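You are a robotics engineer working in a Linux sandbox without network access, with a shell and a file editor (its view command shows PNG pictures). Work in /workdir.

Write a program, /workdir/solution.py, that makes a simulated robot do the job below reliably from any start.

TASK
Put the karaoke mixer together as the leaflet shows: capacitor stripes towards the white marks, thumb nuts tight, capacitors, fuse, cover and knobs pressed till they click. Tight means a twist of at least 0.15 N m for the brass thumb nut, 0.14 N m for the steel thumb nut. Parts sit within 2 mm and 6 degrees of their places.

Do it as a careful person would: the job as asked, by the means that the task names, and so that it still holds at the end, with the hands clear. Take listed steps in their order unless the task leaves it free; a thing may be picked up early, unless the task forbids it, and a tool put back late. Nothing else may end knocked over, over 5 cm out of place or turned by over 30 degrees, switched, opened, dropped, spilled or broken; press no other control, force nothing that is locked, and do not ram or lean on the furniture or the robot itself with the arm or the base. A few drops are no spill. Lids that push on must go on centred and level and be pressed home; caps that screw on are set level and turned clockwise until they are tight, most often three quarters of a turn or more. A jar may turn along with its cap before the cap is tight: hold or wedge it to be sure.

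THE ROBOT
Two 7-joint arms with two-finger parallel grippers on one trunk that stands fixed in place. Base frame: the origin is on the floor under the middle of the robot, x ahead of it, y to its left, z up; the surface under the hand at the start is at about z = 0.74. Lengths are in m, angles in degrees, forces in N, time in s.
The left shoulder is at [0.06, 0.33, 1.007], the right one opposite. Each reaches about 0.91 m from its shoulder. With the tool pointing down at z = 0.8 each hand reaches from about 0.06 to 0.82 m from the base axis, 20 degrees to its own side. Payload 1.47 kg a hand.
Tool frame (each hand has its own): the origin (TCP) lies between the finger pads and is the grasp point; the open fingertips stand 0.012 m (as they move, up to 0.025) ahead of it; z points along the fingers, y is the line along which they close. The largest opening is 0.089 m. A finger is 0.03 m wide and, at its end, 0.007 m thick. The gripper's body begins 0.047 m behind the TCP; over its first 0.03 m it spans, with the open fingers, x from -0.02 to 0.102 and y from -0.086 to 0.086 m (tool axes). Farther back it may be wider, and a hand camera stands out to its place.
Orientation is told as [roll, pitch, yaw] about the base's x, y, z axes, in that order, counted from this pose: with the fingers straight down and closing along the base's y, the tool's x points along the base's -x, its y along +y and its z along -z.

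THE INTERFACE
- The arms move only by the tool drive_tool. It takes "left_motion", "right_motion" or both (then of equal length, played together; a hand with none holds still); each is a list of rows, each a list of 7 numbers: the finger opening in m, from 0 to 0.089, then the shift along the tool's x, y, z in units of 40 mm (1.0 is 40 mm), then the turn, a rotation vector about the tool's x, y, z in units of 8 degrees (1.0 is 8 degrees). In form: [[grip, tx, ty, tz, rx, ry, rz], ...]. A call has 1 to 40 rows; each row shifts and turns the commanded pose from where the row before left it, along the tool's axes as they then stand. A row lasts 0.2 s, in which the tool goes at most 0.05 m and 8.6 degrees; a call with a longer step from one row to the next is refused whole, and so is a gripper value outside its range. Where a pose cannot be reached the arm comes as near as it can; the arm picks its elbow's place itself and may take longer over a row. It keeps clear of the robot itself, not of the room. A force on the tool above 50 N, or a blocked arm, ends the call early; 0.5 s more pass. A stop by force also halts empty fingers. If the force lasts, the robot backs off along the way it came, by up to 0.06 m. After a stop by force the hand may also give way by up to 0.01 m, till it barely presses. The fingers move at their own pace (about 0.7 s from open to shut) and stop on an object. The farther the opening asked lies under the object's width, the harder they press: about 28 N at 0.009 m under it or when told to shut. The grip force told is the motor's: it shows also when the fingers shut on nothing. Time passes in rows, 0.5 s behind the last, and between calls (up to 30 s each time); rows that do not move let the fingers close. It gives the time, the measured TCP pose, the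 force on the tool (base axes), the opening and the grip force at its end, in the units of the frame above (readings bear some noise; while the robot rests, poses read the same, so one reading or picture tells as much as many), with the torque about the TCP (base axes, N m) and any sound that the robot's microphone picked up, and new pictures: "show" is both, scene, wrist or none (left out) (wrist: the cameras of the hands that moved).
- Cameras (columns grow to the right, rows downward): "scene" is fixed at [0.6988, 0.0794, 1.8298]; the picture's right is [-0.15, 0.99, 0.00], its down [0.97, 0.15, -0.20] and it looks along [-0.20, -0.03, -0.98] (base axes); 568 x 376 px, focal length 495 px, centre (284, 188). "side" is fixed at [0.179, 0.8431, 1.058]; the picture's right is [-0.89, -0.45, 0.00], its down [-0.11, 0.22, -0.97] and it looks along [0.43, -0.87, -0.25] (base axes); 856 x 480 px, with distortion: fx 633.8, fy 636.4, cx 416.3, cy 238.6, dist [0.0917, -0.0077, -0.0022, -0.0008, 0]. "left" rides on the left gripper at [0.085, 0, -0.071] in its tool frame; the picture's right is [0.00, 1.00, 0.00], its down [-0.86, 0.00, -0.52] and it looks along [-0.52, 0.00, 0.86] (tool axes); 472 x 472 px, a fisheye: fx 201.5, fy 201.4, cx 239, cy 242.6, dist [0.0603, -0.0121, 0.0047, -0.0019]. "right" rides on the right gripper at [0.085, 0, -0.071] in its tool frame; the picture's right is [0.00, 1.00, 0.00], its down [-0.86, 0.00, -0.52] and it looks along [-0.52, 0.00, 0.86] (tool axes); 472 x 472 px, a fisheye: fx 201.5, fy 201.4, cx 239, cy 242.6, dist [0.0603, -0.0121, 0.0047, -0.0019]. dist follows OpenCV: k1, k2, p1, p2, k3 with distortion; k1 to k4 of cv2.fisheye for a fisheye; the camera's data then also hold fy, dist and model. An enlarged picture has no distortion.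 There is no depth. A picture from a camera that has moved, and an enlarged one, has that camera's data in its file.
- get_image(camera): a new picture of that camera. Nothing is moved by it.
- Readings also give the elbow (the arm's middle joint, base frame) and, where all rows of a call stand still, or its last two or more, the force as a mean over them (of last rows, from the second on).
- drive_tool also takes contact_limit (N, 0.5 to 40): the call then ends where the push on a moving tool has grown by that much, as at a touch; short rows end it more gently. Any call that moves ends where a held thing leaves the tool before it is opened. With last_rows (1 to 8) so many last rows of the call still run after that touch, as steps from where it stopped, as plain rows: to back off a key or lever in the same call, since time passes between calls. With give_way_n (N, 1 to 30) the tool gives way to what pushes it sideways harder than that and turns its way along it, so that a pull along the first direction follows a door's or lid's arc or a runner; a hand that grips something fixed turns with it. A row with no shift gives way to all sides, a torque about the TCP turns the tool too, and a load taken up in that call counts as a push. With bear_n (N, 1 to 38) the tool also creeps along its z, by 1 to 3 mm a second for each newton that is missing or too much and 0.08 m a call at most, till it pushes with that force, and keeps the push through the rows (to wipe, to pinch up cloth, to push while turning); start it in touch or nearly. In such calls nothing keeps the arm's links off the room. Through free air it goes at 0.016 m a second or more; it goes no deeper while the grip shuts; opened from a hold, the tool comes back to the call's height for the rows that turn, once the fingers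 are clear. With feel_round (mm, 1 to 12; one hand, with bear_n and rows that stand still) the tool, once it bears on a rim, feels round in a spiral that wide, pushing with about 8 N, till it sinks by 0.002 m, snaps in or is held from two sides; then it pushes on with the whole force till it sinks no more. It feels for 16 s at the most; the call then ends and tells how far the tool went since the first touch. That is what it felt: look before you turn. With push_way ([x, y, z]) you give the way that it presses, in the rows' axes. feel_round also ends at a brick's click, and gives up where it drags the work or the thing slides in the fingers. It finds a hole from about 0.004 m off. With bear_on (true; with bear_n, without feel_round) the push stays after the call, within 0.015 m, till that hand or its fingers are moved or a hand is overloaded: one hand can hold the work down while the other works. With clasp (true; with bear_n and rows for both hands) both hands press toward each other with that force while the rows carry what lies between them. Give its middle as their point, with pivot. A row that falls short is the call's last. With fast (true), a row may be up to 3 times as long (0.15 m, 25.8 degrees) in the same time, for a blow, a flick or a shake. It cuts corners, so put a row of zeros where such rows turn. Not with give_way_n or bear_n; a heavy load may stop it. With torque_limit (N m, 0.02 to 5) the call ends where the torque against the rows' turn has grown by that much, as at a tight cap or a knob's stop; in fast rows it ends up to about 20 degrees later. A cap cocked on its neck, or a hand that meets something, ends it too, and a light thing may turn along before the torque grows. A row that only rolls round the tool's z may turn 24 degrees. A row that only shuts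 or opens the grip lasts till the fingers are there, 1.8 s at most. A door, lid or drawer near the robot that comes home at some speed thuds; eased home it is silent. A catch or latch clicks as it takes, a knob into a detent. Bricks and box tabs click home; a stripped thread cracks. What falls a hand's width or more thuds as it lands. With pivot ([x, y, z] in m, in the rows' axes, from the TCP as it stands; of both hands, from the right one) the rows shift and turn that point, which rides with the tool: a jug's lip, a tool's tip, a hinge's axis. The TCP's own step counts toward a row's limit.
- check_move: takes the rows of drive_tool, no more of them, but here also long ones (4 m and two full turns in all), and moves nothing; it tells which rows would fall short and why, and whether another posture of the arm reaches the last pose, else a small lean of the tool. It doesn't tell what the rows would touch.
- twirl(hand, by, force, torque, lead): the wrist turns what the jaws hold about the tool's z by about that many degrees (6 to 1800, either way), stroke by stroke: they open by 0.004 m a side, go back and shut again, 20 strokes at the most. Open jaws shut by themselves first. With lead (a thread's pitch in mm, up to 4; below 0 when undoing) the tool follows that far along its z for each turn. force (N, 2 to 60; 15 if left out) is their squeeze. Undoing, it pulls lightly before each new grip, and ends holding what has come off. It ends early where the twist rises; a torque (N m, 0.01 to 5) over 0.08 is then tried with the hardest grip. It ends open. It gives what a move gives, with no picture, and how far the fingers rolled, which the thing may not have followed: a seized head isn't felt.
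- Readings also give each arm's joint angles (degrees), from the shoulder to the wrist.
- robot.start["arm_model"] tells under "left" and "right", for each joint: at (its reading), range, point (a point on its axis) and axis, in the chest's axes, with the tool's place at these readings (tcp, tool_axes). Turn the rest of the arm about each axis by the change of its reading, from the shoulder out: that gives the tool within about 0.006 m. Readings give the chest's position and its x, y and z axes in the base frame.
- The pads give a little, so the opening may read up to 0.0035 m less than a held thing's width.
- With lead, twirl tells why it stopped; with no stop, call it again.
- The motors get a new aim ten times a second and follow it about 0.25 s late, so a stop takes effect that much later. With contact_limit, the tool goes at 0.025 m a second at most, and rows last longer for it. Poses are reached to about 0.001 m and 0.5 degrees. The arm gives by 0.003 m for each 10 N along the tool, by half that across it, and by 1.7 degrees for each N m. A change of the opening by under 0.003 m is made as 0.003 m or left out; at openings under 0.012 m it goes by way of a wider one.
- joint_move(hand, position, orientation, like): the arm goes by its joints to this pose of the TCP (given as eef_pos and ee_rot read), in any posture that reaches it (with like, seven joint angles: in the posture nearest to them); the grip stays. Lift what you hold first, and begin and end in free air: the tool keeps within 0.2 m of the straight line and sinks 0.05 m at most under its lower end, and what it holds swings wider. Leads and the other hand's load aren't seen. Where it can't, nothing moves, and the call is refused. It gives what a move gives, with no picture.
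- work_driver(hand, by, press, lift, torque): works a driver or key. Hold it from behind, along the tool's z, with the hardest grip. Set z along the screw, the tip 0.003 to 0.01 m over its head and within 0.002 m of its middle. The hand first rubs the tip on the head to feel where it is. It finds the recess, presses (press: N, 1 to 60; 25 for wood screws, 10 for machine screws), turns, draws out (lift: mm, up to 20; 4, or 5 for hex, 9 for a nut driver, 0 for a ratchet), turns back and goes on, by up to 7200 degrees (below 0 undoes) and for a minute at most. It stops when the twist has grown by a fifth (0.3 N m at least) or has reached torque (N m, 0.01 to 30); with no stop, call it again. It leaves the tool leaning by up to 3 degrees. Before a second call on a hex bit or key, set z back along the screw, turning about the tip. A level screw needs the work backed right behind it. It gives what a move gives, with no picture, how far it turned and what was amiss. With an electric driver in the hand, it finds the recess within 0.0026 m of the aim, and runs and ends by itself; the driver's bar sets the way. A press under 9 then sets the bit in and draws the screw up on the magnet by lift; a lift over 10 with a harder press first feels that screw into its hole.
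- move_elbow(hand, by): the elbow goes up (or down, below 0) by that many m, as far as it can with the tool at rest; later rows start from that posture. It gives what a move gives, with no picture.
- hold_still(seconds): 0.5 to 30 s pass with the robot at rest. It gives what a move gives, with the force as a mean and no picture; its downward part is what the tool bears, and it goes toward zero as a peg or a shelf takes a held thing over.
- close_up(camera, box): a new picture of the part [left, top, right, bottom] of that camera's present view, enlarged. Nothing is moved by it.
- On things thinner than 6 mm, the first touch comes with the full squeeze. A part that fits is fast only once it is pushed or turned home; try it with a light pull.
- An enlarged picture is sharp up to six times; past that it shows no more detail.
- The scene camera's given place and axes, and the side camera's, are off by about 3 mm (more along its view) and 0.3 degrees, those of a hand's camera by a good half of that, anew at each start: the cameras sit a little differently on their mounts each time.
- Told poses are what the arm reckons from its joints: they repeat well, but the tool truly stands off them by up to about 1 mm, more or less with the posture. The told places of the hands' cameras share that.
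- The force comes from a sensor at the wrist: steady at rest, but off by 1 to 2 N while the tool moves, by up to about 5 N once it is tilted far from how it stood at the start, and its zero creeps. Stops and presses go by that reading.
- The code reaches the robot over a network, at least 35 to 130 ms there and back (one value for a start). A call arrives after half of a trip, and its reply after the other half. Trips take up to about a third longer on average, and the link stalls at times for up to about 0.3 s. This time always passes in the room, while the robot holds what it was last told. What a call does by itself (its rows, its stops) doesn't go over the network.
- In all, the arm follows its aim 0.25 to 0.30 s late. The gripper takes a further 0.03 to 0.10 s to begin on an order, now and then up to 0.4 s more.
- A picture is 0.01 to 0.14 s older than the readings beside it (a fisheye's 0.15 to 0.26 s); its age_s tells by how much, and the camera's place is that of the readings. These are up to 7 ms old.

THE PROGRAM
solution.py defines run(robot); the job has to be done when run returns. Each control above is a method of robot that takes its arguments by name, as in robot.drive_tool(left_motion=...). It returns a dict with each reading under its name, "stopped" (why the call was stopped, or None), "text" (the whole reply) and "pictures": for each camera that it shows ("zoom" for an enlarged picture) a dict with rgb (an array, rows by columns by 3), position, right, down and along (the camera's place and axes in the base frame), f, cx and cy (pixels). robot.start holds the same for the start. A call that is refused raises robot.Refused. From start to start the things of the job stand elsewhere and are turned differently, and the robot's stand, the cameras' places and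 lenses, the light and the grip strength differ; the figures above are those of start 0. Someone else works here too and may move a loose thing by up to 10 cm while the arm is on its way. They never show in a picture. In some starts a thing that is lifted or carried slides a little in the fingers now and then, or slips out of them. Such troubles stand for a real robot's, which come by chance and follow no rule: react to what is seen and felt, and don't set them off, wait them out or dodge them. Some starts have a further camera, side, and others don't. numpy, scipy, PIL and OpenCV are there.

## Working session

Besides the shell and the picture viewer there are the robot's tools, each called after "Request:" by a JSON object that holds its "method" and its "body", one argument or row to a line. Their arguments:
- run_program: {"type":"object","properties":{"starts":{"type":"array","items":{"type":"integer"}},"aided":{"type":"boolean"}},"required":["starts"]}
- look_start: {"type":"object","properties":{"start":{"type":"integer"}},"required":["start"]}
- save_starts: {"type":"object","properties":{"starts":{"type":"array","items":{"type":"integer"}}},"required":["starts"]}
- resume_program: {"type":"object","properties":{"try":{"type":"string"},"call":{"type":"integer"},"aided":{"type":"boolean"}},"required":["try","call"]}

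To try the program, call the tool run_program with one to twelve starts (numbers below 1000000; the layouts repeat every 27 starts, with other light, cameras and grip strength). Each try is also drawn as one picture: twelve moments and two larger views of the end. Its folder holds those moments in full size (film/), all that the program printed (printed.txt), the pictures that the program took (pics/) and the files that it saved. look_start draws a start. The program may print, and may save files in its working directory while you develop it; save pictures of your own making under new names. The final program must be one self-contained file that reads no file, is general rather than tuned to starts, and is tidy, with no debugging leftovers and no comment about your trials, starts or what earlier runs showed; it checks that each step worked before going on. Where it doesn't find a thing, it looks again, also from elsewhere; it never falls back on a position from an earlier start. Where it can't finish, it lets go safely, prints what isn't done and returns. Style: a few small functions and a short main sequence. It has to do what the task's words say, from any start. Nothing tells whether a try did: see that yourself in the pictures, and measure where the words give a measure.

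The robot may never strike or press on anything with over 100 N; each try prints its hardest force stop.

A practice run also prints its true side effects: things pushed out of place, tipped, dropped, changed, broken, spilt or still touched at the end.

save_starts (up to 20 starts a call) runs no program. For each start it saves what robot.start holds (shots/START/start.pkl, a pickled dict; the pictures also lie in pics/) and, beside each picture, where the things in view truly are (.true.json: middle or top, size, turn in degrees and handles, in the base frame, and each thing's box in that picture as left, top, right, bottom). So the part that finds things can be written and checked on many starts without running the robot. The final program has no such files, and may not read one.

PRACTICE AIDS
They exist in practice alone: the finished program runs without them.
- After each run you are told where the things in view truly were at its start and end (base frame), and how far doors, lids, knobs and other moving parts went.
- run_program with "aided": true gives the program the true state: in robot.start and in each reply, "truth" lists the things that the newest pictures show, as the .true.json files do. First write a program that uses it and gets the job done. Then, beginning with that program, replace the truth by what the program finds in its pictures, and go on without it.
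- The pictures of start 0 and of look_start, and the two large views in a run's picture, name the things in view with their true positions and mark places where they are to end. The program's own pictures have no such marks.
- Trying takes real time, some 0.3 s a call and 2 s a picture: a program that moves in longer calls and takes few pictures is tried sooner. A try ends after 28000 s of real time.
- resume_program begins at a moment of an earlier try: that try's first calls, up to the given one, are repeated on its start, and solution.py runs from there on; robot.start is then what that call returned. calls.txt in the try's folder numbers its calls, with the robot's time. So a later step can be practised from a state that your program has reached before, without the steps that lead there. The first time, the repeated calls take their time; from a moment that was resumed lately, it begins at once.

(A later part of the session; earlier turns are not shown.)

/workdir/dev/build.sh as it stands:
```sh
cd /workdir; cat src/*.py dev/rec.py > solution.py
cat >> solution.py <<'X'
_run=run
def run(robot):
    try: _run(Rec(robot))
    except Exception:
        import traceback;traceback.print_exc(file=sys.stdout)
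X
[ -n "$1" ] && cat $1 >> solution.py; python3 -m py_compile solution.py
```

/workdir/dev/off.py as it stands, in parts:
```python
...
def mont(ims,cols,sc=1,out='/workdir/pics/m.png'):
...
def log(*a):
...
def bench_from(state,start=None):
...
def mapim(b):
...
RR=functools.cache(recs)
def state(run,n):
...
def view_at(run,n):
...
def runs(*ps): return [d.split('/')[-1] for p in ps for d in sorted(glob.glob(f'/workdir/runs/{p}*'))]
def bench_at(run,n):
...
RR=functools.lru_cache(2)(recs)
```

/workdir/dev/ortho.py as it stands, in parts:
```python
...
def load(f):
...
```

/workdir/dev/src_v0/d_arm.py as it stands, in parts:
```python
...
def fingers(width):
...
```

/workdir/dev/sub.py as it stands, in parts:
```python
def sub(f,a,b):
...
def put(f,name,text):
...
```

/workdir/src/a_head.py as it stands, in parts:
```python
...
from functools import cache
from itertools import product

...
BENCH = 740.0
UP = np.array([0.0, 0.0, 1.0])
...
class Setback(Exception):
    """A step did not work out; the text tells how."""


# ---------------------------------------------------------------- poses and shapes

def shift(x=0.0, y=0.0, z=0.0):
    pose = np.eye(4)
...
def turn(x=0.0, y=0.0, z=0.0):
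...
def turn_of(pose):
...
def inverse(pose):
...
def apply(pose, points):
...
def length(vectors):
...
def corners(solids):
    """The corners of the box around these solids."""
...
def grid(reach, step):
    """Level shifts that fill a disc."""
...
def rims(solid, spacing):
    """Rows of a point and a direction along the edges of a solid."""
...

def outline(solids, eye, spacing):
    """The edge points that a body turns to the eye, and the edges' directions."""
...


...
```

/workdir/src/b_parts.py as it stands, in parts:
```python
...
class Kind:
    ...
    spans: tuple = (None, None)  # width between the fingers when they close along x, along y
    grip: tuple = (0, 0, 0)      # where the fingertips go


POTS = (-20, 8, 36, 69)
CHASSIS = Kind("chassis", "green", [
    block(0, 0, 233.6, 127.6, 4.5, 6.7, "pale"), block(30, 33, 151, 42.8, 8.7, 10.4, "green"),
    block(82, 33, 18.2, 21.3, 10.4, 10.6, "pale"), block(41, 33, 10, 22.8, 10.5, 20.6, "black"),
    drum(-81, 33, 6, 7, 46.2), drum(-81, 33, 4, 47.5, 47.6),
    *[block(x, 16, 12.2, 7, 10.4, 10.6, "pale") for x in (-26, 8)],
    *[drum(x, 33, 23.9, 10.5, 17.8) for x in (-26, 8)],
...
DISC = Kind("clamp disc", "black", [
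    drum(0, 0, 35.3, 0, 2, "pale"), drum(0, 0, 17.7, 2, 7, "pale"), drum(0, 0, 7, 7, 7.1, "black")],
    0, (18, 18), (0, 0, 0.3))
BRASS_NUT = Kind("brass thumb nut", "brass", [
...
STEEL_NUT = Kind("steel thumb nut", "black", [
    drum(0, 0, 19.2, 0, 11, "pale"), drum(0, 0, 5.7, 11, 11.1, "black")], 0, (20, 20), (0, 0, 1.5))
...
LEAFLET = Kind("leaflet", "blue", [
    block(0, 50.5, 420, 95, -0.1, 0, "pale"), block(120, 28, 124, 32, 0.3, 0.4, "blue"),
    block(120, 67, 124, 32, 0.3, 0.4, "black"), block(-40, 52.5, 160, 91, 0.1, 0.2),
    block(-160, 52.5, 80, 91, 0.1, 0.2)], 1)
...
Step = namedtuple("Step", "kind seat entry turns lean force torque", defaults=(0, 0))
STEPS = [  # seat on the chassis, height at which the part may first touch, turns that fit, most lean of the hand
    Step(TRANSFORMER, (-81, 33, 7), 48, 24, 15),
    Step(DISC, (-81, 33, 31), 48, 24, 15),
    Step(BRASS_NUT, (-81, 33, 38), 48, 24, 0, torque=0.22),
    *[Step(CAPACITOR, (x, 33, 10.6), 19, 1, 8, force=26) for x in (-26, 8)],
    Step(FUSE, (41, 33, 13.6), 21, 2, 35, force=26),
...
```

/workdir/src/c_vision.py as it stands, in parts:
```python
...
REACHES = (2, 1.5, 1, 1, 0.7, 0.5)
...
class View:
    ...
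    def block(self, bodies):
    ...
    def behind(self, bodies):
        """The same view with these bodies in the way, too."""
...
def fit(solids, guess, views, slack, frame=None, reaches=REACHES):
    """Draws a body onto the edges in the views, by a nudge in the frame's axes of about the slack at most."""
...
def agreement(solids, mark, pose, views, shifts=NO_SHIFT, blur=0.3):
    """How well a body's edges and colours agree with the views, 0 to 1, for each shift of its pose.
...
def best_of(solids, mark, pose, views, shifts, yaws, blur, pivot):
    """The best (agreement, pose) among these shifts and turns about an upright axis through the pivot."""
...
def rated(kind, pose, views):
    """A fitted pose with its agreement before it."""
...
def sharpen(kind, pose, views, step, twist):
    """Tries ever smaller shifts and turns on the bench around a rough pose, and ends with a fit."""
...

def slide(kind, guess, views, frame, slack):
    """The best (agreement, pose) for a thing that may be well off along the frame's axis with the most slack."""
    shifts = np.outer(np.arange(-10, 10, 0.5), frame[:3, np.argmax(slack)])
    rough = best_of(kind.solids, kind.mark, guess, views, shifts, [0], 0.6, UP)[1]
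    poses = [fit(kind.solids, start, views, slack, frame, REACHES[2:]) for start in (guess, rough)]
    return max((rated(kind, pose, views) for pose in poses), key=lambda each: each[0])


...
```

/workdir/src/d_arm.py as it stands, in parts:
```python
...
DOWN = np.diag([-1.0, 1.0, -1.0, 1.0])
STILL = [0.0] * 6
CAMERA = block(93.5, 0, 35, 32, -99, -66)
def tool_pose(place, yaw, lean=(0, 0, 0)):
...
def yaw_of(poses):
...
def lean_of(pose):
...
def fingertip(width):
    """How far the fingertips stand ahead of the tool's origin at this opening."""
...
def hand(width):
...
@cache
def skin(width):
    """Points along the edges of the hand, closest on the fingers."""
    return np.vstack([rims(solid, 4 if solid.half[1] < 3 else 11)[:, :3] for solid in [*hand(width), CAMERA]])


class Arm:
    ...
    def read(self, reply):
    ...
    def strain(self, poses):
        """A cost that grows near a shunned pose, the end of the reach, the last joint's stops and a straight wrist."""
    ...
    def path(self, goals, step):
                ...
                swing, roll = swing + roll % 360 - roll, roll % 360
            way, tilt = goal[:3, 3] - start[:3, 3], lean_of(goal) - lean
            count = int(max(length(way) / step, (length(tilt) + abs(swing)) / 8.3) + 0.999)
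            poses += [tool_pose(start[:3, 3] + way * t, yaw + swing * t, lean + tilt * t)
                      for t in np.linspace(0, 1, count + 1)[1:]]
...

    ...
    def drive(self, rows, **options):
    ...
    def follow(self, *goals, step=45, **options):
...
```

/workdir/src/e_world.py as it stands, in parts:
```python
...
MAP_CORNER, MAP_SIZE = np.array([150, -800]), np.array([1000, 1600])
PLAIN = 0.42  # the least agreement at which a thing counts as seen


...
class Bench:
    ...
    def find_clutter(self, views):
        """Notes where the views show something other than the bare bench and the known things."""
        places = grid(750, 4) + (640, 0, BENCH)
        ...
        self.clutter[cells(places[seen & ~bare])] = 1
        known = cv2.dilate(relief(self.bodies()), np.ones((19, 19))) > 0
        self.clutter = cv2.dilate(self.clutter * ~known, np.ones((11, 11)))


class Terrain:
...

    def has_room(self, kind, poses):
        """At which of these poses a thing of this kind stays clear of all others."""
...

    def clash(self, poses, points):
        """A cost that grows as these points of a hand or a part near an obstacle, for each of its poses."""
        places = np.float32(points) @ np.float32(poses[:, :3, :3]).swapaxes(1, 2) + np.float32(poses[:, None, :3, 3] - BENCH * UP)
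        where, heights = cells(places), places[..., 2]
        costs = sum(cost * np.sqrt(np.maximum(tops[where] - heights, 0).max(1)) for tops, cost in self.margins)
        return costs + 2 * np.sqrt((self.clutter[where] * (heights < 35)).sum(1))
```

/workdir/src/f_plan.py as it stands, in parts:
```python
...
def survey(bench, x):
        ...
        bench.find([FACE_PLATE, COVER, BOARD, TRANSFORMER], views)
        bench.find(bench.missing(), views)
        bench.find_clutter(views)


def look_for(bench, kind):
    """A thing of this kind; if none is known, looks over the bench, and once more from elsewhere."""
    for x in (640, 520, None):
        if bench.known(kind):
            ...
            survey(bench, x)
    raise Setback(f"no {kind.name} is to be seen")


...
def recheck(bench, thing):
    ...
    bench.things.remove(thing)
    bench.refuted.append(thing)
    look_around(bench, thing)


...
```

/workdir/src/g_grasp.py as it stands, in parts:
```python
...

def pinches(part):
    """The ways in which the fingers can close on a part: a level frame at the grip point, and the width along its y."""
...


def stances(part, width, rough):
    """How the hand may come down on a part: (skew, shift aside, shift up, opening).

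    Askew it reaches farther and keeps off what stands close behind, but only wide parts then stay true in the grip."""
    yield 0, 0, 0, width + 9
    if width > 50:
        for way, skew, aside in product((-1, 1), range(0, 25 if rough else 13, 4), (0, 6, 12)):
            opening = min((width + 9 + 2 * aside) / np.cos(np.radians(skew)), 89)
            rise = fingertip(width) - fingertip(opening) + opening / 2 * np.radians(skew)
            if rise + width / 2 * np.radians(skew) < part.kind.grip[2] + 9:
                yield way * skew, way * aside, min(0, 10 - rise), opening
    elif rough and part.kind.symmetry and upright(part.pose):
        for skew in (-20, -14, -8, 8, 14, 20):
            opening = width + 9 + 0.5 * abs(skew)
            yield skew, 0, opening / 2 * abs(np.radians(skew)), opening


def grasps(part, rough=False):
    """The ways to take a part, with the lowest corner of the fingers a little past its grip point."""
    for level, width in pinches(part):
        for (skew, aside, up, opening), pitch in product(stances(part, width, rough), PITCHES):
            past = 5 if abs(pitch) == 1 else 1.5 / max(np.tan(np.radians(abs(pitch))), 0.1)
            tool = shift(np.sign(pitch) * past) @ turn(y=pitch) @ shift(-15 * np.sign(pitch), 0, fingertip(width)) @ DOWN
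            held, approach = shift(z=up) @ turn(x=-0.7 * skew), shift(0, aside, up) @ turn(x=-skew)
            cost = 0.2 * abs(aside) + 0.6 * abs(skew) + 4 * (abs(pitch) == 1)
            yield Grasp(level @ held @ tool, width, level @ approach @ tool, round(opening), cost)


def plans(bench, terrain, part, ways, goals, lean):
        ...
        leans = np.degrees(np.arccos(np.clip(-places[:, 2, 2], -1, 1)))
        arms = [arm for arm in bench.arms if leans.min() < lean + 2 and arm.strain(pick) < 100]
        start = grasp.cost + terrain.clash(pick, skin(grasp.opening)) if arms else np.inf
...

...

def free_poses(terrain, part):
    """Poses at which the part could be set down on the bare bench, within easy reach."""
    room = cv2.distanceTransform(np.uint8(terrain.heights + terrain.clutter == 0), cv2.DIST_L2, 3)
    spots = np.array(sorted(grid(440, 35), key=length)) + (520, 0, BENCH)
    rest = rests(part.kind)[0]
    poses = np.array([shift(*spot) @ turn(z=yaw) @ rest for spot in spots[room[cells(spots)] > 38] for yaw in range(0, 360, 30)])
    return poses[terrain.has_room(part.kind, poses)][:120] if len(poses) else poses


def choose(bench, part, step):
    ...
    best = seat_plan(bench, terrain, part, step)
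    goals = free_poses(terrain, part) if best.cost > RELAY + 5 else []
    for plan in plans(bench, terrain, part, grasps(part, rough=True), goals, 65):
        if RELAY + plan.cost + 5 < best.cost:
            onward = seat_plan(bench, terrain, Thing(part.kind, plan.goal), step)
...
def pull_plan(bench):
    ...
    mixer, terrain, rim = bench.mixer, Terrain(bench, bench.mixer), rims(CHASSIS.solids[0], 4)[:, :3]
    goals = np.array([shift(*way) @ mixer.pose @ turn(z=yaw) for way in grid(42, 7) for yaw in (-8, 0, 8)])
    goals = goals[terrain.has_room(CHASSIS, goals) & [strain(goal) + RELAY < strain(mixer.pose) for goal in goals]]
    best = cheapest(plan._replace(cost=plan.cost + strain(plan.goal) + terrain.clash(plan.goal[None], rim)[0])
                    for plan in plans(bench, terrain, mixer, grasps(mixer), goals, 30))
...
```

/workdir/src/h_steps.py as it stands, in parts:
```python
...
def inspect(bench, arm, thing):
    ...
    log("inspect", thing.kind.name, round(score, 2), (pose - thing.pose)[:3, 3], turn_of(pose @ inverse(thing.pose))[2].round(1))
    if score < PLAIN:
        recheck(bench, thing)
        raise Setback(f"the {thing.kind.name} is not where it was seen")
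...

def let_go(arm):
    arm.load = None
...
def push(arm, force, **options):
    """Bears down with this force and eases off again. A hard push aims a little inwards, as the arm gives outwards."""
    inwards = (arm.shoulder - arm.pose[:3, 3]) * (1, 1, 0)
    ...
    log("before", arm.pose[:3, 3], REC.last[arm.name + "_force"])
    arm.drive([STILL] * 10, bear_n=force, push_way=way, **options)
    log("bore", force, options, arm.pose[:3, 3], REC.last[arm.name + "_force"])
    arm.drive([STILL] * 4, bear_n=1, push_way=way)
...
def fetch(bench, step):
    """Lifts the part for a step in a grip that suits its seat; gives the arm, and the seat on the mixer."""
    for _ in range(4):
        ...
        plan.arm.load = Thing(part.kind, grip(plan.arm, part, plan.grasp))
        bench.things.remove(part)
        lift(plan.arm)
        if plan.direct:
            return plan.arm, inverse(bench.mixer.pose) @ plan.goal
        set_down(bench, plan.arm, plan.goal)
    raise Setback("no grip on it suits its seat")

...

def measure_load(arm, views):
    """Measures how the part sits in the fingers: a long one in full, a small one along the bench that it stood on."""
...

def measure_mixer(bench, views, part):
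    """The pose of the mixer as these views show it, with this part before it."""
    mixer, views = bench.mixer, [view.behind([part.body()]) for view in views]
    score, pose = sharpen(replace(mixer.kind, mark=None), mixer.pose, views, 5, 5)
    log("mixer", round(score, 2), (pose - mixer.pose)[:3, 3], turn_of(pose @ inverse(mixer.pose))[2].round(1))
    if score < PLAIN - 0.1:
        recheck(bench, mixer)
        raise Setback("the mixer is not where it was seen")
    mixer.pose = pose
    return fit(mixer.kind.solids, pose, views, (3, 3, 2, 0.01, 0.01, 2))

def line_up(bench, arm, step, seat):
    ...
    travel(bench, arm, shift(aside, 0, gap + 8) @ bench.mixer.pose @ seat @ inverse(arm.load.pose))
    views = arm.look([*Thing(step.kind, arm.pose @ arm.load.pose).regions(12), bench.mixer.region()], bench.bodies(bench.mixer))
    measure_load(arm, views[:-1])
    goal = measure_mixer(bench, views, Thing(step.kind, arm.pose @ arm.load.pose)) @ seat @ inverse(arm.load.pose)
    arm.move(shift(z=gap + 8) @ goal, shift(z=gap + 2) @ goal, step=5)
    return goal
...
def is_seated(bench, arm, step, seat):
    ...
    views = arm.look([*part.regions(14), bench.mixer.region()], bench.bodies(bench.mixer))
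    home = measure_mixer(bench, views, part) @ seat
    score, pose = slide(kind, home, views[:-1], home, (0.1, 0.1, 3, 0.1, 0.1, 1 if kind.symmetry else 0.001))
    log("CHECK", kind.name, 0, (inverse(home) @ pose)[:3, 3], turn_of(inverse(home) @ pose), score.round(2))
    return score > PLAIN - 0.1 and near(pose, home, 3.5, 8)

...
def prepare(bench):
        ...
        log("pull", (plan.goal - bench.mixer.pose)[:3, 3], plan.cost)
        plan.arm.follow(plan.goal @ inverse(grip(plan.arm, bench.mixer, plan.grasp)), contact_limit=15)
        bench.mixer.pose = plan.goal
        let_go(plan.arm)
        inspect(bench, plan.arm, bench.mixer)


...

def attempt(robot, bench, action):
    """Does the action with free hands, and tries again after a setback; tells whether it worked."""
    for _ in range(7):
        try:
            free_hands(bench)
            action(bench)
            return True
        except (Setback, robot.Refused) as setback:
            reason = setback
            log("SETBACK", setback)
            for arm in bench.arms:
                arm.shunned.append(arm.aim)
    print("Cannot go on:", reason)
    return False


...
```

```bash
cd /workdir && cp -r src dev/src_v2 && cat > /tmp/e.py <<'X'
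exec(open('/workdir/dev/sub.py').read())
sub('a_','''    """A step did not work out; the text tells how."""
''','''    """A step did not work out; the text tells how."""


class DeadEnd(Setback):
    """A setback that another try will not mend."""
''')
sub('b_','''    grip: tuple = (0, 0, 0)      # where the fingertips go
''','''    grip: tuple = (0, 0, 0)      # where the fingertips go
    sure: float = 0.48           # the least agreement with a picture from close by
''')
sub('b_','0, (18, 18), (0, 0, 0.3))','0, (18, 18), (0, 0, 0.3), sure=0.66)')
import re
f='/workdir/src/b_parts.py';s=open(f).read();i=s.index('STEPS = [')
t=re.sub(r', (8|15|35)(\)|, force)',lambda m:f', {int(m[1])+2}{m[2]}',s[i:]).replace('24, 0, torque','24, 0.5, torque');open(f,'w').write(s[:i]+t);print(t)
put('c_','slide','''def slide(kind, guess, views, frame, slack):
    """The (agreement, pose) of a thing that is most likely near the guess, but may be off along the axis with the most slack."""
    shifts = np.outer(np.arange(-10, 10, 0.5), frame[:3, np.argmax(slack)])
    rough = best_of(kind.solids, kind.mark, guess, views, shifts, [0], 0.6, UP)[1]
    close, far = (rated(kind, fit(kind.solids, start, views, slack, frame, REACHES[2:]), views) for start in (guess, rough))
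    return far if far[0] > close[0] + 0.03 else close
''')
put('d_','skin','''def skin(width):
    """Points all over the hand, closest on the fingers."""
    *blocks, wrist = hand(width)
    return np.vstack([*[faces(solid, 4 if solid.half[1] < 3 else 8) for solid in (*blocks, CAMERA)], rims(wrist, 8)[:, :3]])
''')
sub('a_','''def outline(''','''def faces(solid, spacing):
    """Points on the faces of a block."""
    cube = np.stack(np.meshgrid(*[np.linspace(-1, 1, 2 + int(1.8 * half / spacing)) for half in solid.half]), -1)
    return solid.middle + cube[abs(cube).max(-1) == 1] * solid.half


def outline(''')
sub('e_','''        places = np.float32(points) @ np.float32(poses[:, :3, :3]).swapaxes(1, 2) + np.float32(poses[:, None, :3, 3] - BENCH * UP)
''','''        poses = np.float32(shift(z=-BENCH) @ poses)
        places = np.float32(points) @ poses[:, :3, :3].swapaxes(1, 2) + poses[:, None, :3, 3]
''')
sub('e_','''        self.clutter = cv2.dilate(self.clutter * ~known, np.ones((11, 11)))''','''        specks = cv2.boxFilter(self.clutter, -1, (21, 21), normalize=False) < 9
        self.clutter = cv2.dilate(self.clutter * ~(known | specks), np.ones((13, 13)))''')
sub('f_','''        bench.find(bench.missing(), views)
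''','''        if DISC in bench.missing():  # its hub may have passed for a nut
            bench.things = [thing for thing in bench.things if thing.kind is not STEEL_NUT]
        bench.find(set(bench.missing()) - {STEEL_NUT}, views)
        bench.find([STEEL_NUT], views)
''')
sub('f_','for x in (640, 520, None):','for x in (640, 520, 580, None):')
sub('f_','and once more from elsewhere','and again from elsewhere')
sub('f_','raise Setback(f"no {kind','raise DeadEnd(f"no {kind')
sub('f_','''    bench.refuted.append(thing)
''','''    if thing.kind is not bench.chassis:
        bench.refuted.append(thing)
''')
sub('g_','''        for way, skew, aside in product((-1, 1), range(0, 25 if rough else 13, 4), (0, 6, 12)):
            opening = min((width + 9 + 2 * aside) / np.cos(np.radians(skew)), 89)
            rise = fingertip(width) - fingertip(opening) + opening / 2 * np.radians(skew)
            if rise + width / 2 * np.radians(skew) < part.kind.grip[2] + 9:
                yield way * skew, way * aside, min(0, 10 - rise), opening
''','''        for way, skew, play in product((-1, 1), range(0, 25 if rough else 13, 4), (9, 21, 33)):
            angle = np.radians(skew)
            opening = min((width + play) / np.cos(angle) + 8 * angle, 89)
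            rise = fingertip(width) - fingertip(opening) + opening / 2 * angle
            up = min(0, 10 - rise)
            aside = (opening / np.cos(angle) - width - 9) / 2 - (15 - up) * np.tan(angle)
            if rise + width / 2 * angle < part.kind.grip[2] + 10:
                yield way * skew, way * aside, up, opening
''')
sub('g_','leans.min() < lean + 2','leans.min() < lean')
sub('h_','''    if score < PLAIN:
        recheck(bench, thing)''','''    if score < thing.kind.sure:
        recheck(bench, thing)''')
sub('h_','''    arm.drive([STILL] * 10, bear_n=force, push_way=way, **options)
''','''    arm.drive([STILL] * 5, bear_n=force / 2, push_way=way)
    arm.drive([STILL] * 10, bear_n=force, push_way=way, **options)
''')
sub('h_','"""Bears down with this force and eases off again.','"""Builds up this force downwards and eases off again.')
sub('h_','''        bench.things.remove(part)
        lift(plan.arm)
        if plan.direct:
            return plan.arm, inverse(bench.mixer.pose) @ plan.goal
        set_down(bench, plan.arm, plan.goal)
''','''        bench.things.remove(part)
        if plan.direct:
            measure_load(plan.arm, plan.arm.look(held(plan.arm).regions(12)))
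            return plan.arm, inverse(bench.mixer.pose) @ plan.goal
        set_down(bench, plan.arm, plan.goal)
''')
sub('h_','"""Lifts the part for a step in a grip','"""Takes the part for a step in a grip')
put('h_','measure_load','')
sub('h_','''def let_go(''','''def held(arm):
    return Thing(arm.load.kind, arm.pose @ arm.load.pose)


def measure_load(arm, views):
    """Measures how the part sits in the fingers: a long one in full, a small one along the bench that it stood on.

    Gives how far a small one seems to have shifted, as its one view does not tell that from a slide downwards."""
    part, frame, small = held(arm), arm.pose @ arm.level, len(views) == 1
    if small:
        pose = slide(part.kind, part.pose, views, frame, (3, 0.001, 0.02, 0.001, 0.05, 0.001))[1]
    else:
        pose = fit(*part.body(), views, (3, 1, 2, 3, 3, 0.3), frame, (4, 3, 3, *REACHES))
    log("in hand" if part.pose[2, 3] > 750 else "at grip", 0, (inverse(frame) @ (pose - part.pose))[:3, 3], turn_of(inverse(arm.pose) @ pose @ inverse(arm.load.pose)), agreement(part.kind.solids, part.kind.mark, pose, views)[0].round(2), round(arm.width, 1))
    arm.load.pose = inverse(arm.pose) @ pose
    return small * length((pose - part.pose)[:3, 3])


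def let_go(''')
put('h_','measure_mixer','''def measure_mixer(bench, views, part):
    """The pose of the mixer as these views show it, with this part before it; None if they do not show it."""
    mixer, views = bench.mixer, [view.behind([part.body()]) for view in views]
    score, pose = sharpen(replace(mixer.kind, mark=None), mixer.pose, views, 5, 5)
    log("mixer", round(score, 2), (pose - mixer.pose)[:3, 3], turn_of(pose @ inverse(mixer.pose))[2].round(1))
    if score < FAINT:
        return None
    mixer.pose = pose
    return fit(*mixer.body(), views, (3, 3, 2, 0.01, 0.01, 2))
''')
sub('e_','''PLAIN = 0.42  # the least agreement at which a thing counts as seen
''','''PLAIN, FAINT = 0.42, 0.3  # the least agreement at which a thing counts as seen: anywhere, and where it is expected
''')
sub('h_','''    views = arm.look([*Thing(step.kind, arm.pose @ arm.load.pose).regions(12), bench.mixer.region()], bench.bodies(bench.mixer))
    measure_load(arm, views[:-1])
    goal = measure_mixer(bench, views, Thing(step.kind, arm.pose @ arm.load.pose)) @ seat @ inverse(arm.load.pose)
''','''    views = arm.look([*held(arm).regions(12), bench.mixer.region()], bench.bodies(bench.mixer))
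    if measure_load(arm, views[:-1]) > 1.6:
        raise Setback("it has slid in the fingers")
    mixer = measure_mixer(bench, views, held(arm))
    if mixer is None:
        recheck(bench, bench.mixer)
        raise Setback("the mixer is not where it was seen")
    goal = mixer @ seat @ inverse(arm.load.pose)
''')
sub('h_','''    home = measure_mixer(bench, views, part) @ seat
''','''    mixer = measure_mixer(bench, views, part)
    home = part.pose if mixer is None else mixer @ seat
''')
sub('h_','return score > PLAIN - 0.1 and','return score > FAINT and')
sub('h_','''        plan.arm.follow(plan.goal @ inverse(grip(plan.arm, bench.mixer, plan.grasp)), contact_limit=15)
        bench.mixer.pose = plan.goal
        let_go(plan.arm)
        inspect(bench, plan.arm, bench.mixer)
''','''        arm, hold = plan.arm, grip(plan.arm, bench.mixer, plan.grasp)
        goal = plan.goal @ inverse(hold)
        arm.follow(shift(z=3) @ arm.pose, shift(z=3) @ goal, goal, contact_limit=25)
        log("pulled", (arm.pose - goal)[:3, 3], REC.last[arm.name + "_force"])
        bench.mixer.pose = shift(*(arm.pose - goal)[:2, 3]) @ plan.goal
        let_go(arm)
        inspect(bench, arm, bench.mixer)
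''')
put('h_','attempt','''def attempt(robot, bench, action):
    """Does the action with free hands, and tries again after a setback; tells whether it worked."""
    for tries_left in range(8, -1, -1):
        try:
            free_hands(bench)
            action(bench)
            return True
        except (Setback, robot.Refused) as setback:
            log("SETBACK", setback)
            if isinstance(setback, DeadEnd) or not tries_left:
                print("Cannot go on:", setback)
                return False
            for arm in bench.arms:
                arm.shunned.append(arm.aim)
''')
X
python3 /tmp/e.py && sh dev/build.sh && (python3 dev/tp.py 2 4 9 12 13 14 > /tmp/o1.txt & python3 dev/tp.py 17 18 22 26 0 5 > /tmp/o2.txt; wait; cat /tmp/o1.txt /tmp/o2.txt)
```

```text
STEPS = [  # seat on the chassis, height at which the part may first touch, turns that fit, most lean of the hand
    Step(TRANSFORMER, (-81, 33, 7), 48, 24, 17),
    Step(DISC, (-81, 33, 31), 48, 24, 17),
    Step(BRASS_NUT, (-81, 33, 38), 48, 24, 0.5, torque=0.22),
    *[Step(CAPACITOR, (x, 33, 10.6), 19, 1, 10, force=26) for x in (-26, 10)],
    Step(FUSE, (41, 33, 13.6), 21, 2, 37, force=26),
    Step(HEAT_SINK, (82, 33, 10.6), 16, 2, 17),
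    Step(BOARD, (0, -33, 16), 45, 1, 10),
    Step(RADIO, (-62, -33, 18), 23, 1, 17),
    Step(FACE_PLATE, (0, -33, 7), 45, 1, 10),
    *[Step(STEEL_NUT, (x, -33, 34), 45, 24, 0.5, torque=0.21) for x in (-101, 101)],
    Step(BIG_KNOB, (POTS[3], -33, 35.8), 44, 24, 10, force=26),
    *[Step(KNOB, (x, -33, 35.8), 44, 24, 10, force=26) for x in POTS[:3]],
    Step(COVER, (0, 33, 9), 52, 2, 10, force=26)]

2: traL2 claL4 braL4 capR3 capR2 fusR20 heaR16 tonL2 radR19 facL28 steL37>L2 steL28>R5 silR6 blaR2 blaR3 blaR4 covR10 14s
4: traL36>L4 claL5 braL5 capR1 capR2 fusR20 heaR1 tonL5 radR17 facL15 steR1 ste? silR2 blaR2 blaR4 blaR3 covR7 7s
9: PULL[-14.  42.] 5 traL2 claL33>L4 braL3 capR28>L5 capR11 fusR40>R15 heaR9 tonL3 radR6 facL45>L2 steL28 steL26>R2 silR6 blaR8 blaR4 blaR9 covR21 30s
12: traR4 claL6 braL27>R4 capR2 capR2 fusR49>R15 heaR19 tonL39>L5 radR4 facL24 steL2 steL24>R1 silR1 blaR2 blaR3 blaR4 covR10 21s
13: traL4 claL3 braL1 capR2 capR2 fusR16 heaR1 tonL2 radL2 facL13 steR31 ste? silR5 blaR2 blaR3 blaR4 covR10 11s
14: traR4 claL11 braL34>R4 capR2 capR2 fusR43>R16 heaR12 tonL5 radR2 facL23 steL46>R5 steL3 silR2 blaR31>R3 blaR15 blaR3 covR8 11s
17: traL1 claR3 braL1 capR2 capR2 fusR42>R15 heaR1 tonL2 radR2 facL18 steL1 steL1 silR1 blaR3 blaR7 blaR3 covR12 7s
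18: traL1 claL3 braL1 capR3 capR5 fusR68>R19 heaR13 tonL2 radR1 facL27 steR14 steL6 silR2 blaR2 blaR3 blaR5 covR4 6s
22: traL34>L2 claL4 braL4 capL39>L4 capR44>L8 fusR44 heaR36>R4 tonL2 radR34>R10 facL39 steL7 steL13 silR2 blaR9 blaR10 blaL4 covR70>L9 43s
26: traL35>L1 claL3 braL1 capL5 capR7 fusR33>R10 heaR3 tonL2 radR9 facL24 steL2 steL5 silR1 blaL2 blaR3 blaR3 covR13 9s
0: traL1 claL4 braL4 capR2 capR1 fusL29 heaR2 tonL1 radL2 facL29 steL3 steL3 silR1 blaR2 blaR3 blaR3 covR10 11s
5: traL2 claL3 braL1 capR7 capR5 fusR45>R10 heaR1 tonL2 radR23 facL4 steR4 steL5 silR1 blaL2 blaR3 blaR3 covR5 8s
```

```bash
cd /workdir && sed -i 's/for x in (-26, 10)\]/for x in (-26, 8)]/' src/b_parts.py && diff src/b_parts.py dev/src_v2/b_parts.py | grep CAPAC; cat >> dev/off.py <<'X'
def resurvey(run):
    "the bench after the first survey, with the clutter found anew"
    b=bench_at(run,50);R=RR(run);vs=[view_at(run,i).behind(b.bodies()) for i in [i for i,(n,k,r) in enumerate(R[:49]) if n=='close_up'][:12]]
    b.find_clutter(vs);return b,vs
X
cat > /tmp/a.py <<'X'
exec(open('/workdir/dev/off.py').read())
ims=[]
for s in(157,156,154,144):
    b,vs=resurvey(f'021_start{s}');ims.append(mapim(b))
    st=list(state(f'021_start{s}',50));st[1]=b.clutter;pickle.dump(st,open(f'/workdir/dev/st/{s%27}.pkl','wb'))
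mont(ims,2,.4)
X
python3 /tmp/a.py; (python3 dev/tp.py 22 9 > /tmp/o1.txt & python3 dev/tp.py 21 19 > /tmp/o2.txt; wait; cat /tmp/o1.txt /tmp/o2.txt); sh dev/build.sh
```

```text
<     *[Step(CAPACITOR, (x, 33, 10.6), 19, 1, 10, force=26) for x in (-26, 8)],
>     *[Step(CAPACITOR, (x, 33, 10.6), 19, 1, 8, force=26) for x in (-26, 8)],
22: traL34>L2 claL4 braL4 capR27>L4 capR31>L8 fusR15 heaR36>R4 tonL2 radR26>L2 facL44>L2 steL8 steL8 silR2 blaL2 blaR8 blaR9 covR50>L8 70s
9: PULL[-14.  42.] 5 traL2 claL33>L4 braL4 capR28>L5 capR22 fusR43>R20 heaR10 tonL3 radR7 facL44>L2 steL33 steL26>R2 silR2 blaL2 blaL7 blaR4 covR22 34s
21: PULL[-7. -7.] 6 traL8 claL10 braL78>R5 capR2 capR38>R4 fusR39>R14 heaR2 tonR8 radR2 facNONE steL31>L4 steL26>R2 silR2 blaR2 blaR5 blaR4 covR16 20s
19: traL5 claL3 braL1 capR1 capR2 fusR81>L19 heaR1 tonL2 radR25 facL29 steL28 steL6 silR24 blaL2 blaR3 blaR6 covR10 16s
```

View /workdir/pics/m.png

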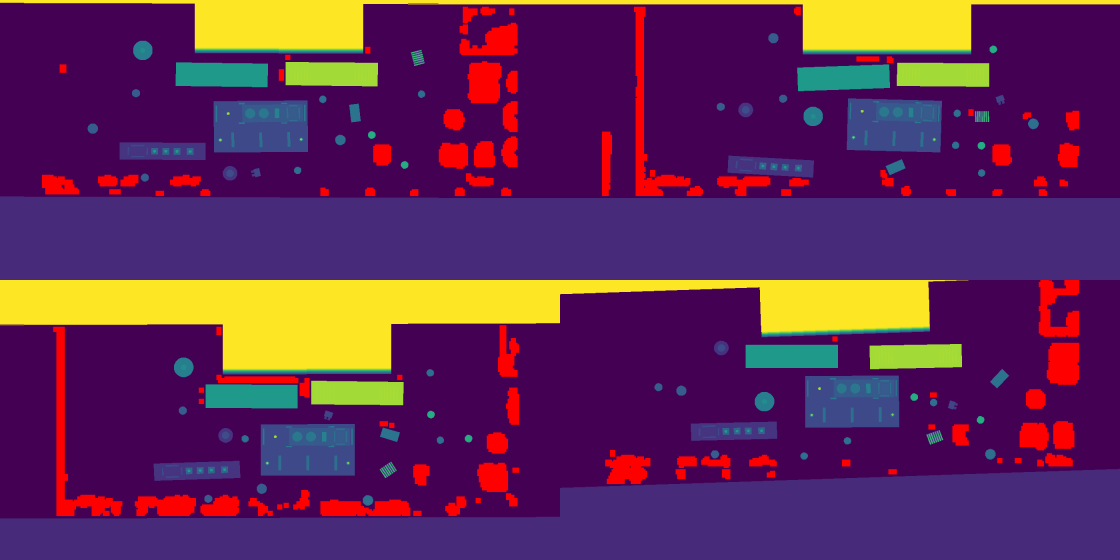

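```bash
cd /workdir && cat > /tmp/e.py <<'X'
exec(open('/workdir/dev/sub.py').read())
sub('e_','''        known = cv2.dilate(relief(self.bodies()), np.ones((19, 19))) > 0
''','''        heights = np.minimum(relief(self.bodies()), 50)
        shaded = (cv2.dilate(heights, np.ones((19, 19))) > 0) | (cv2.blur(heights, (71, 71)) > 6)
''')
sub('e_','~(known | specks)','~(shaded | specks)')
sub('e_','costs + 2 * np.sqrt((self.clutter','costs + np.sqrt((self.clutter')
sub('e_','other than the bare bench and the known things.','other than the bench, the known things and their shadows.')
X
python3 /tmp/e.py; cat > /tmp/a.py <<'X'
exec(open('/workdir/dev/off.py').read())
for run in runs('018','021'):
    b,vs=resurvey(run);st=list(state(run,50));st[1]=b.clutter;pickle.dump(st,open(f'/workdir/dev/st/{int(run[-3:])%27}.pkl','wb'))
X
python3 /tmp/a.py; cat > dev/why.py <<'X'
exec(open('/workdir/dev/off.py').read())
for arg in sys.argv[1:]:
    s,k=map(int,arg.split(':'));b=bench_from(pickle.load(open(f'/workdir/dev/st/{s}.pkl','rb')))
    p=pull_plan(b)
    if p:b.mixer.pose=p.goal
    for st in STEPS[:k]:
        if b.known(st.kind):b.things.remove(b.known(st.kind)[-1])
        b.tick_off()
    part=b.known(STEPS[k].kind)[-1];T=Terrain(b,part);L=[]
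    print(arg,part.kind.name,part.pose[:2,3],'leaflet',b.known(LEAFLET)[0].pose[:2,3],'mixer',b.mixer.pose[:2,3],len(free_poses(T,part)))
    for g in grasps(part,True):
        pick=(part.pose@g.approach)[None]
        for a in b.arms:
            c=a.strain(pick)[0]
            if c<150:L.append((g.cost+c+T.clash(pick,skin(g.opening))[0],g.cost,c,a.side,g.opening,yaw_of(pick[0]),*lean_of(pick[0])[:2]))
    print(np.array(sorted(L)[:5]).round())
    try:
        p=choose(b,part,STEPS[k]);g=p.grasp;pick,place=(part.pose@g.approach)[None],(p.goal@g.tool)[None]
        print(p.arm.name,p.direct,np.r_[p.cost,g.cost,p.arm.strain(pick),T.clash(pick,skin(g.opening)),p.arm.strain(place),T.clash(place,skin(round(g.width)+7))].round(),p.goal[:2,3],lean_of(pick[0])[:2],lean_of(place[0])[:2])
    except Setback:print('none')
X
python3 dev/why.py 21:9 21:16 22:16 19:5 21:2 9:10
```

```text
21:9 face plate [804.97  -9.62] leaflet [ 863.62 -117.88] mixer [ 679.16 -143.15] 120
[[ 67.  10.  57.   1.  72.  86. -40. -15.]
 [ 83.  10.  62.   1.  72.  85. -48. -14.]
 [ 95.  10.  85.   1.  72.  88. -30. -16.]
 [ 95.  10.  86.   1.  72. -92. -30. -16.]
 [109.   8.  99.   1.  82.  87. -48. -11.]]
none
21:16 cover [ 812.67 -258.15] leaflet [ 863.62 -117.88] mixer [ 679.16 -143.15] 120
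[[ 13.  10.   3.  -1.  84. -89.   8. -16.]
 [ 13.   8.   5.  -1.  82. -89.  15. -12.]
 [ 13.  10.   3.  -1.  84. -88.  15. -16.]
 [ 13.   8.   5.  -1.  82. -90.   8. -12.]
 [ 13.   7.   6.  -1.  70. -89.  15. -12.]]
right True [16.  7.  6.  0.  1.  0.] [ 711.95 -139.43] [  3.94 -12.01] [ 4.93 -7.88]
22:16 cover [ 814.24 -129.82] leaflet [866.42   2.09] mixer [683.23  47.72] 120
[[ 14.   8.   6.  -1.  82. -87.  30. -11.]
 [ 15.   8.   6.  -1.  82.  93.  30. -11.]
 [ 15.   9.   6.  -1.  89. -87.  30. -11.]
 [ 15.   8.   7.  -1.  82. -88.  22. -12.]
 [ 15.  10.   4.  -1.  84. -86.  30. -15.]]
right False [50. 10.  6.  0.  0.  0.] [555. -70.] [  7.93 -15.98] [-13.66  -1.41]
19:5 fuse [ 650.73 -117.59] leaflet [764.93 -68.45] mixer [574.71 -69.93] 120
[[ 33.   0.   0.  -1.  28. 162.  -1.  -4.]
 [ 34.   0.   1.  -1.  28. -18.  -1.  -4.]
 [ 44.   0.   0.  -1.  28. 162. -15. -46.]
 [ 54.   0.  10.   1.  28. 162. -15. -46.]
 [ 57.   0.   0.  -1.  28. 162. -17. -53.]]
right False [81.  0.  0. 32.  6.  0.] [590. 140.] [-1.22 -3.81] [4. 0.]
21:2 brass thumb nut [903.94 165.75] leaflet [ 863.62 -117.88] mixer [ 679.16 -143.15] 120
[[  36.    0.   36.    1.   34.  135.  -45.  -45.]
 [  43.    0.   43.    1.   34.  150.  -24.  -42.]
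 [  56.    0.   56.    1.   34.  135.  -42.  -42.]
 [  56.    0.   56.    1.   34. -180.    0.  -48.]
 [  73.    0.   73.    1.   34.  165.  -12.  -46.]]
left False [78.  0. 36.  0.  1.  0.] [555.   0.] [-45.25 -45.25] [ 16.56 -61.82]
9:10 steel thumb nut [563.88 312.01] leaflet [863.64 -14.8 ] mixer [681.35  11.37] 120
[[   9.    4.    0.    1.   29. -180.    0.   -1.]
 [  12.    4.    0.    1.   29. -165.    0.   -1.]
 [  12.    0.    0.    1.   29.  165.   -4.  -14.]
 [  13.    0.    0.    1.   29. -150.    8.  -13.]
 [  13.    0.    0.    1.   29. -165.    4.  -14.]]
left True [18.  0.  1. 15.  0.  2.] [634.22 106.59] [-0. -0.] [0. 0.]
```

```bash
cd /workdir && cat > /tmp/e.py <<'X'
exec(open('/workdir/dev/sub.py').read())
put('g_','stances','''def stances(part, width, rough):
    """How the hand may come down on a part: (skew, shift of the fingers, opening).

    Askew it reaches farther and keeps off what stands close behind, but only wide parts then stay true in the grip."""
    yield 0, (0, 0, 0), width + 9
    yield 0, (0, 0, 0), width + 5
    if width > 50:
        for way, skew, play in product((-1, 1), range(0, 25 if rough else 13, 4), (9, 21, 33)):
            angle = np.radians(skew)
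            opening = min((width + play) / np.cos(angle) + 8 * angle, 89)
            rise = fingertip(width) - fingertip(opening) + opening / 2 * angle
            up = min(0, 10 - rise)
            aside = (opening / np.cos(angle) - width - 9) / 2 - (15 - up) * np.tan(angle)
            if rise + width / 2 * angle < part.kind.grip[2] + 10:
                yield from ((way * skew, (along, way * aside, up), opening) for along in ((0, -55, 55) if rough else (0,)))
    elif rough and part.kind.symmetry and upright(part.pose):
        for skew in (-20, -14, -8, 8, 14, 20):
            opening = width + 9 + 0.5 * abs(skew)
            yield skew, (0, 0, opening / 2 * abs(np.radians(skew))), opening
''')
put('g_','grasps','''def grasps(part, rough=False):
    """The ways to take a part, with the lowest corner of the fingers a little past its grip point."""
    for level, width in pinches(part):
        for (skew, (along, aside, up), opening), pitch in product(stances(part, width, rough), PITCHES):
            past = 5 if abs(pitch) == 1 else 1.5 / max(np.tan(np.radians(abs(pitch))), 0.1)
            tool = shift(np.sign(pitch) * past) @ turn(y=pitch) @ shift(-15 * np.sign(pitch), 0, fingertip(width)) @ DOWN
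            shut, approach = shift(along, 0, up) @ turn(x=-0.7 * skew), shift(along, aside, up) @ turn(x=-skew)
            cost = 0.1 * abs(along) + 0.2 * abs(aside) + 0.6 * abs(skew) + 4 * (abs(pitch) == 1) + 7 * (opening < width + 9)
            yield Grasp(level @ shut @ tool, width, level @ approach @ tool, round(opening), cost)
''')
put('g_','plans','''def picks(bench, terrain, part, ways, goals, lean):
    """The cheapest (cost, arm, grasp) that take the part and lean the hand so much at most at one of the goals."""
    found = []
    for grasp, arm in product(ways, bench.arms):
        pick = (part.pose @ grasp.approach)[None]
        if (tilt(goals @ grasp.tool) < lean).any() and (strain := arm.strain(pick)[0]) < 100:
            change = np.tanh(length(turn_of(inverse(arm.pose) @ pick[0])) / 30)
            found.append((grasp.cost + strain + change + terrain.clash(pick, skin(grasp.opening))[0], arm, grasp))
    return sorted(found, key=lambda each: each[0])[:120]


def plans(bench, terrain, part, ways, goals, lean):
    """For each goal the cheapest plan that brings the part there by one of these grasps."""
    best = [NO_PLAN] * len(goals)
    for start, arm, grasp in picks(bench, terrain, part, ways, goals, lean):
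        places = goals @ grasp.tool
        costs = start + arm.strain(places) + 0.2 * tilt(places)
        for k in np.flatnonzero(costs < [min(plan.cost, 100) for plan in best]):
            cost = costs[k] + terrain.clash(places[[k]], skin(round(grasp.width) + 7))[0]
            best[k] = cheapest([best[k], Plan(cost, arm, grasp, goals[k], False)])
    return sorted((plan for plan in best if plan.arm), key=lambda plan: plan.cost)
''')
sub('g_','''def pinches(''','''def tilt(tools):
    return np.degrees(np.arccos(np.clip(-tools[:, 2, 2], -1, 1)))


def pinches(''')
put('g_','free_poses','''def free_poses(terrain, part):
    """Poses at which the part could be set down on the bare bench, within easy reach."""
    room = cv2.distanceTransform(np.uint8(terrain.heights + terrain.clutter == 0), cv2.DIST_L2, 3)
    spots = np.array(sorted(grid(440, 35), key=length)) + (520, 0, BENCH)
    rest = rests(part.kind)[0]
    poses = (shift(*spot) @ turn(z=yaw) @ rest for spot in spots[room[cells(spots)] > 38] for yaw in range(0, 360, 30))
    return np.reshape(list(islice((pose for pose in poses if terrain.has_room(part.kind, pose)), 120)), (-1, 4, 4))
''')
sub('a_','import product','import islice, product')
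put('e_','has_room','''    def has_room(self, kind, pose):
        """Whether a thing of this kind stays clear of all others at this pose."""
        low, high = corners(kind.solids)[[0, -1]]
        where = cells(apply(pose, np.mgrid[low[0]:high[0]:30j, low[1]:high[1]:15j, low[2]:high[2]:2j].T))
        return not ((self.margins[1][0][where] > 1) | (self.clutter[where] > 0)).any()
''')
sub('g_','''    goals = np.array([shift(*way) @ mixer.pose @ turn(z=yaw) for way in grid(42, 7) for yaw in (-8, 0, 8)])
    goals = goals[terrain.has_room(CHASSIS, goals) & [strain(goal) + RELAY < strain(mixer.pose) for goal in goals]]
''','''    goals = np.array([shift(*way) @ mixer.pose @ turn(z=yaw) for way in grid(42, 7) for yaw in (-8, 0, 8)])
    goals = goals[[strain(goal) + RELAY < strain(mixer.pose) and terrain.has_room(CHASSIS, goal) for goal in goals]]
''')
sub('g_','''    goals = free_poses(terrain, part) if best.cost > RELAY + 5 else []
    for plan in plans(bench, terrain, part, grasps(part, rough=True), goals, 65):
''','''    ways = grasps(part, rough=True) if best.cost > RELAY + 5 else []
    for plan in plans(bench, terrain, part, ways, free_poses(terrain, part), 65):
''')
sub('d_','''            way, tilt = goal[:3, 3] - start[:3, 3], lean_of(goal) - lean
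            count = int(max(length(way) / step, (length(tilt) + abs(swing)) / 8.3) + 0.999)
            poses += [tool_pose(start[:3, 3] + way * t, yaw + swing * t, lean + tilt * t)''','''            way, sway = goal[:3, 3] - start[:3, 3], lean_of(goal) - lean
            count = int(max(length(way) / step, (length(sway) + abs(swing)) / 8.3) + 0.999)
            poses += [tool_pose(start[:3, 3] + way * t, yaw + swing * t, lean + sway * t)''')
X
python3 /tmp/e.py;  (python3 dev/tp.py 22 9 2 12 18 13 > /tmp/o1.txt & python3 dev/tp.py 21 19 14 4 17 26 0 > /tmp/o2.txt; wait; cat /tmp/o1.txt /tmp/o2.txt); sh dev/build.sh
```

```text
22: traL34>L2 claL4 braL4 capR27>L4 capR31>L8 fusR15 heaR36>R4 tonL2 radR26>L2 facL44>L2 steL8 steL8 silR2 blaL2 blaR8 blaR9 covR50>L8 44s
9: PULL[-14.  42.] 5 traL2 claL33>L4 braL4 capR28>L5 capR22 fusR43>R20 heaR10 tonL3 radR7 facL44>L2 steL18 steL26>R2 silR2 blaL2 blaL7 blaR4 covR22 22s
2: traL2 claL4 braL4 capR3 capR2 fusR17 heaR13 tonL2 radR15 facL14 steL37>L2 steL28>R5 silR1 blaR3 blaR3 blaR3 covR11 8s
12: traR3 claL6 braL27>R4 capR2 capR2 fusR38>R10 heaR2 tonL38>L5 radR2 facL21 steR1 steR22 silR1 blaR3 blaR3 blaR3 covR10 8s
18: traL1 claL3 braL1 capR3 capR2 fusR59>L20 heaR1 tonL2 radR1 facL11 steL1 steL4 silR1 blaR2 blaR4 blaR3 covR4 6s
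13: traL4 claL3 braL1 capR2 capR2 fusR16 heaR1 tonL2 radL2 facL12 steR2 ste? silL1 blaR2 blaR3 blaR3 covR9 5s
21: PULL[-7. -7.] 6 traL8 claL10 braL78>R5 capR2 capR38>R4 fusR39>R14 heaR2 tonR8 radR2 facL55>R5 steL31>L4 steL26>R2 silR2 blaR2 blaR5 blaR4 covR16 13s
19: traL5 claL3 braL1 capR1 capR2 fusR73>L19 heaR1 tonL2 radR14 facL9 steL15 steL6 silR15 blaL2 blaR3 blaR6 covR10 6s
14: traR4 claL10 braL31>R1 capR2 capR2 fusR34>R11 heaR2 tonL5 radR2 facL15 steL46>R5 steL3 silR2 blaR32>R4 blaR4 blaR4 covR9 7s
4: traL36>L4 claL5 braL5 capR1 capR2 fusR15 heaR1 tonL5 radR10 facL15 steR1 ste? silR2 blaR2 blaR4 blaR3 covR7 5s
17: traL1 claR3 braL1 capR2 capR2 fusR36>R10 heaR1 tonL2 radR2 facL13 steL1 steL1 silR2 blaL2 blaR3 blaR3 covR11 7s
26: traL34>L1 claL3 braL1 capL4 capR8 fusR32 heaR2 tonL2 radR14 facL10 steL2 steL5 silR1 blaL2 blaR3 blaR3 covR13 8s
0: traR1 claL4 braL4 capR2 capR1 fusL24 heaR1 tonL1 radL2 facL11 steL3 steL3 silR1 blaR2 blaR3 blaR3 covR10 6s
```

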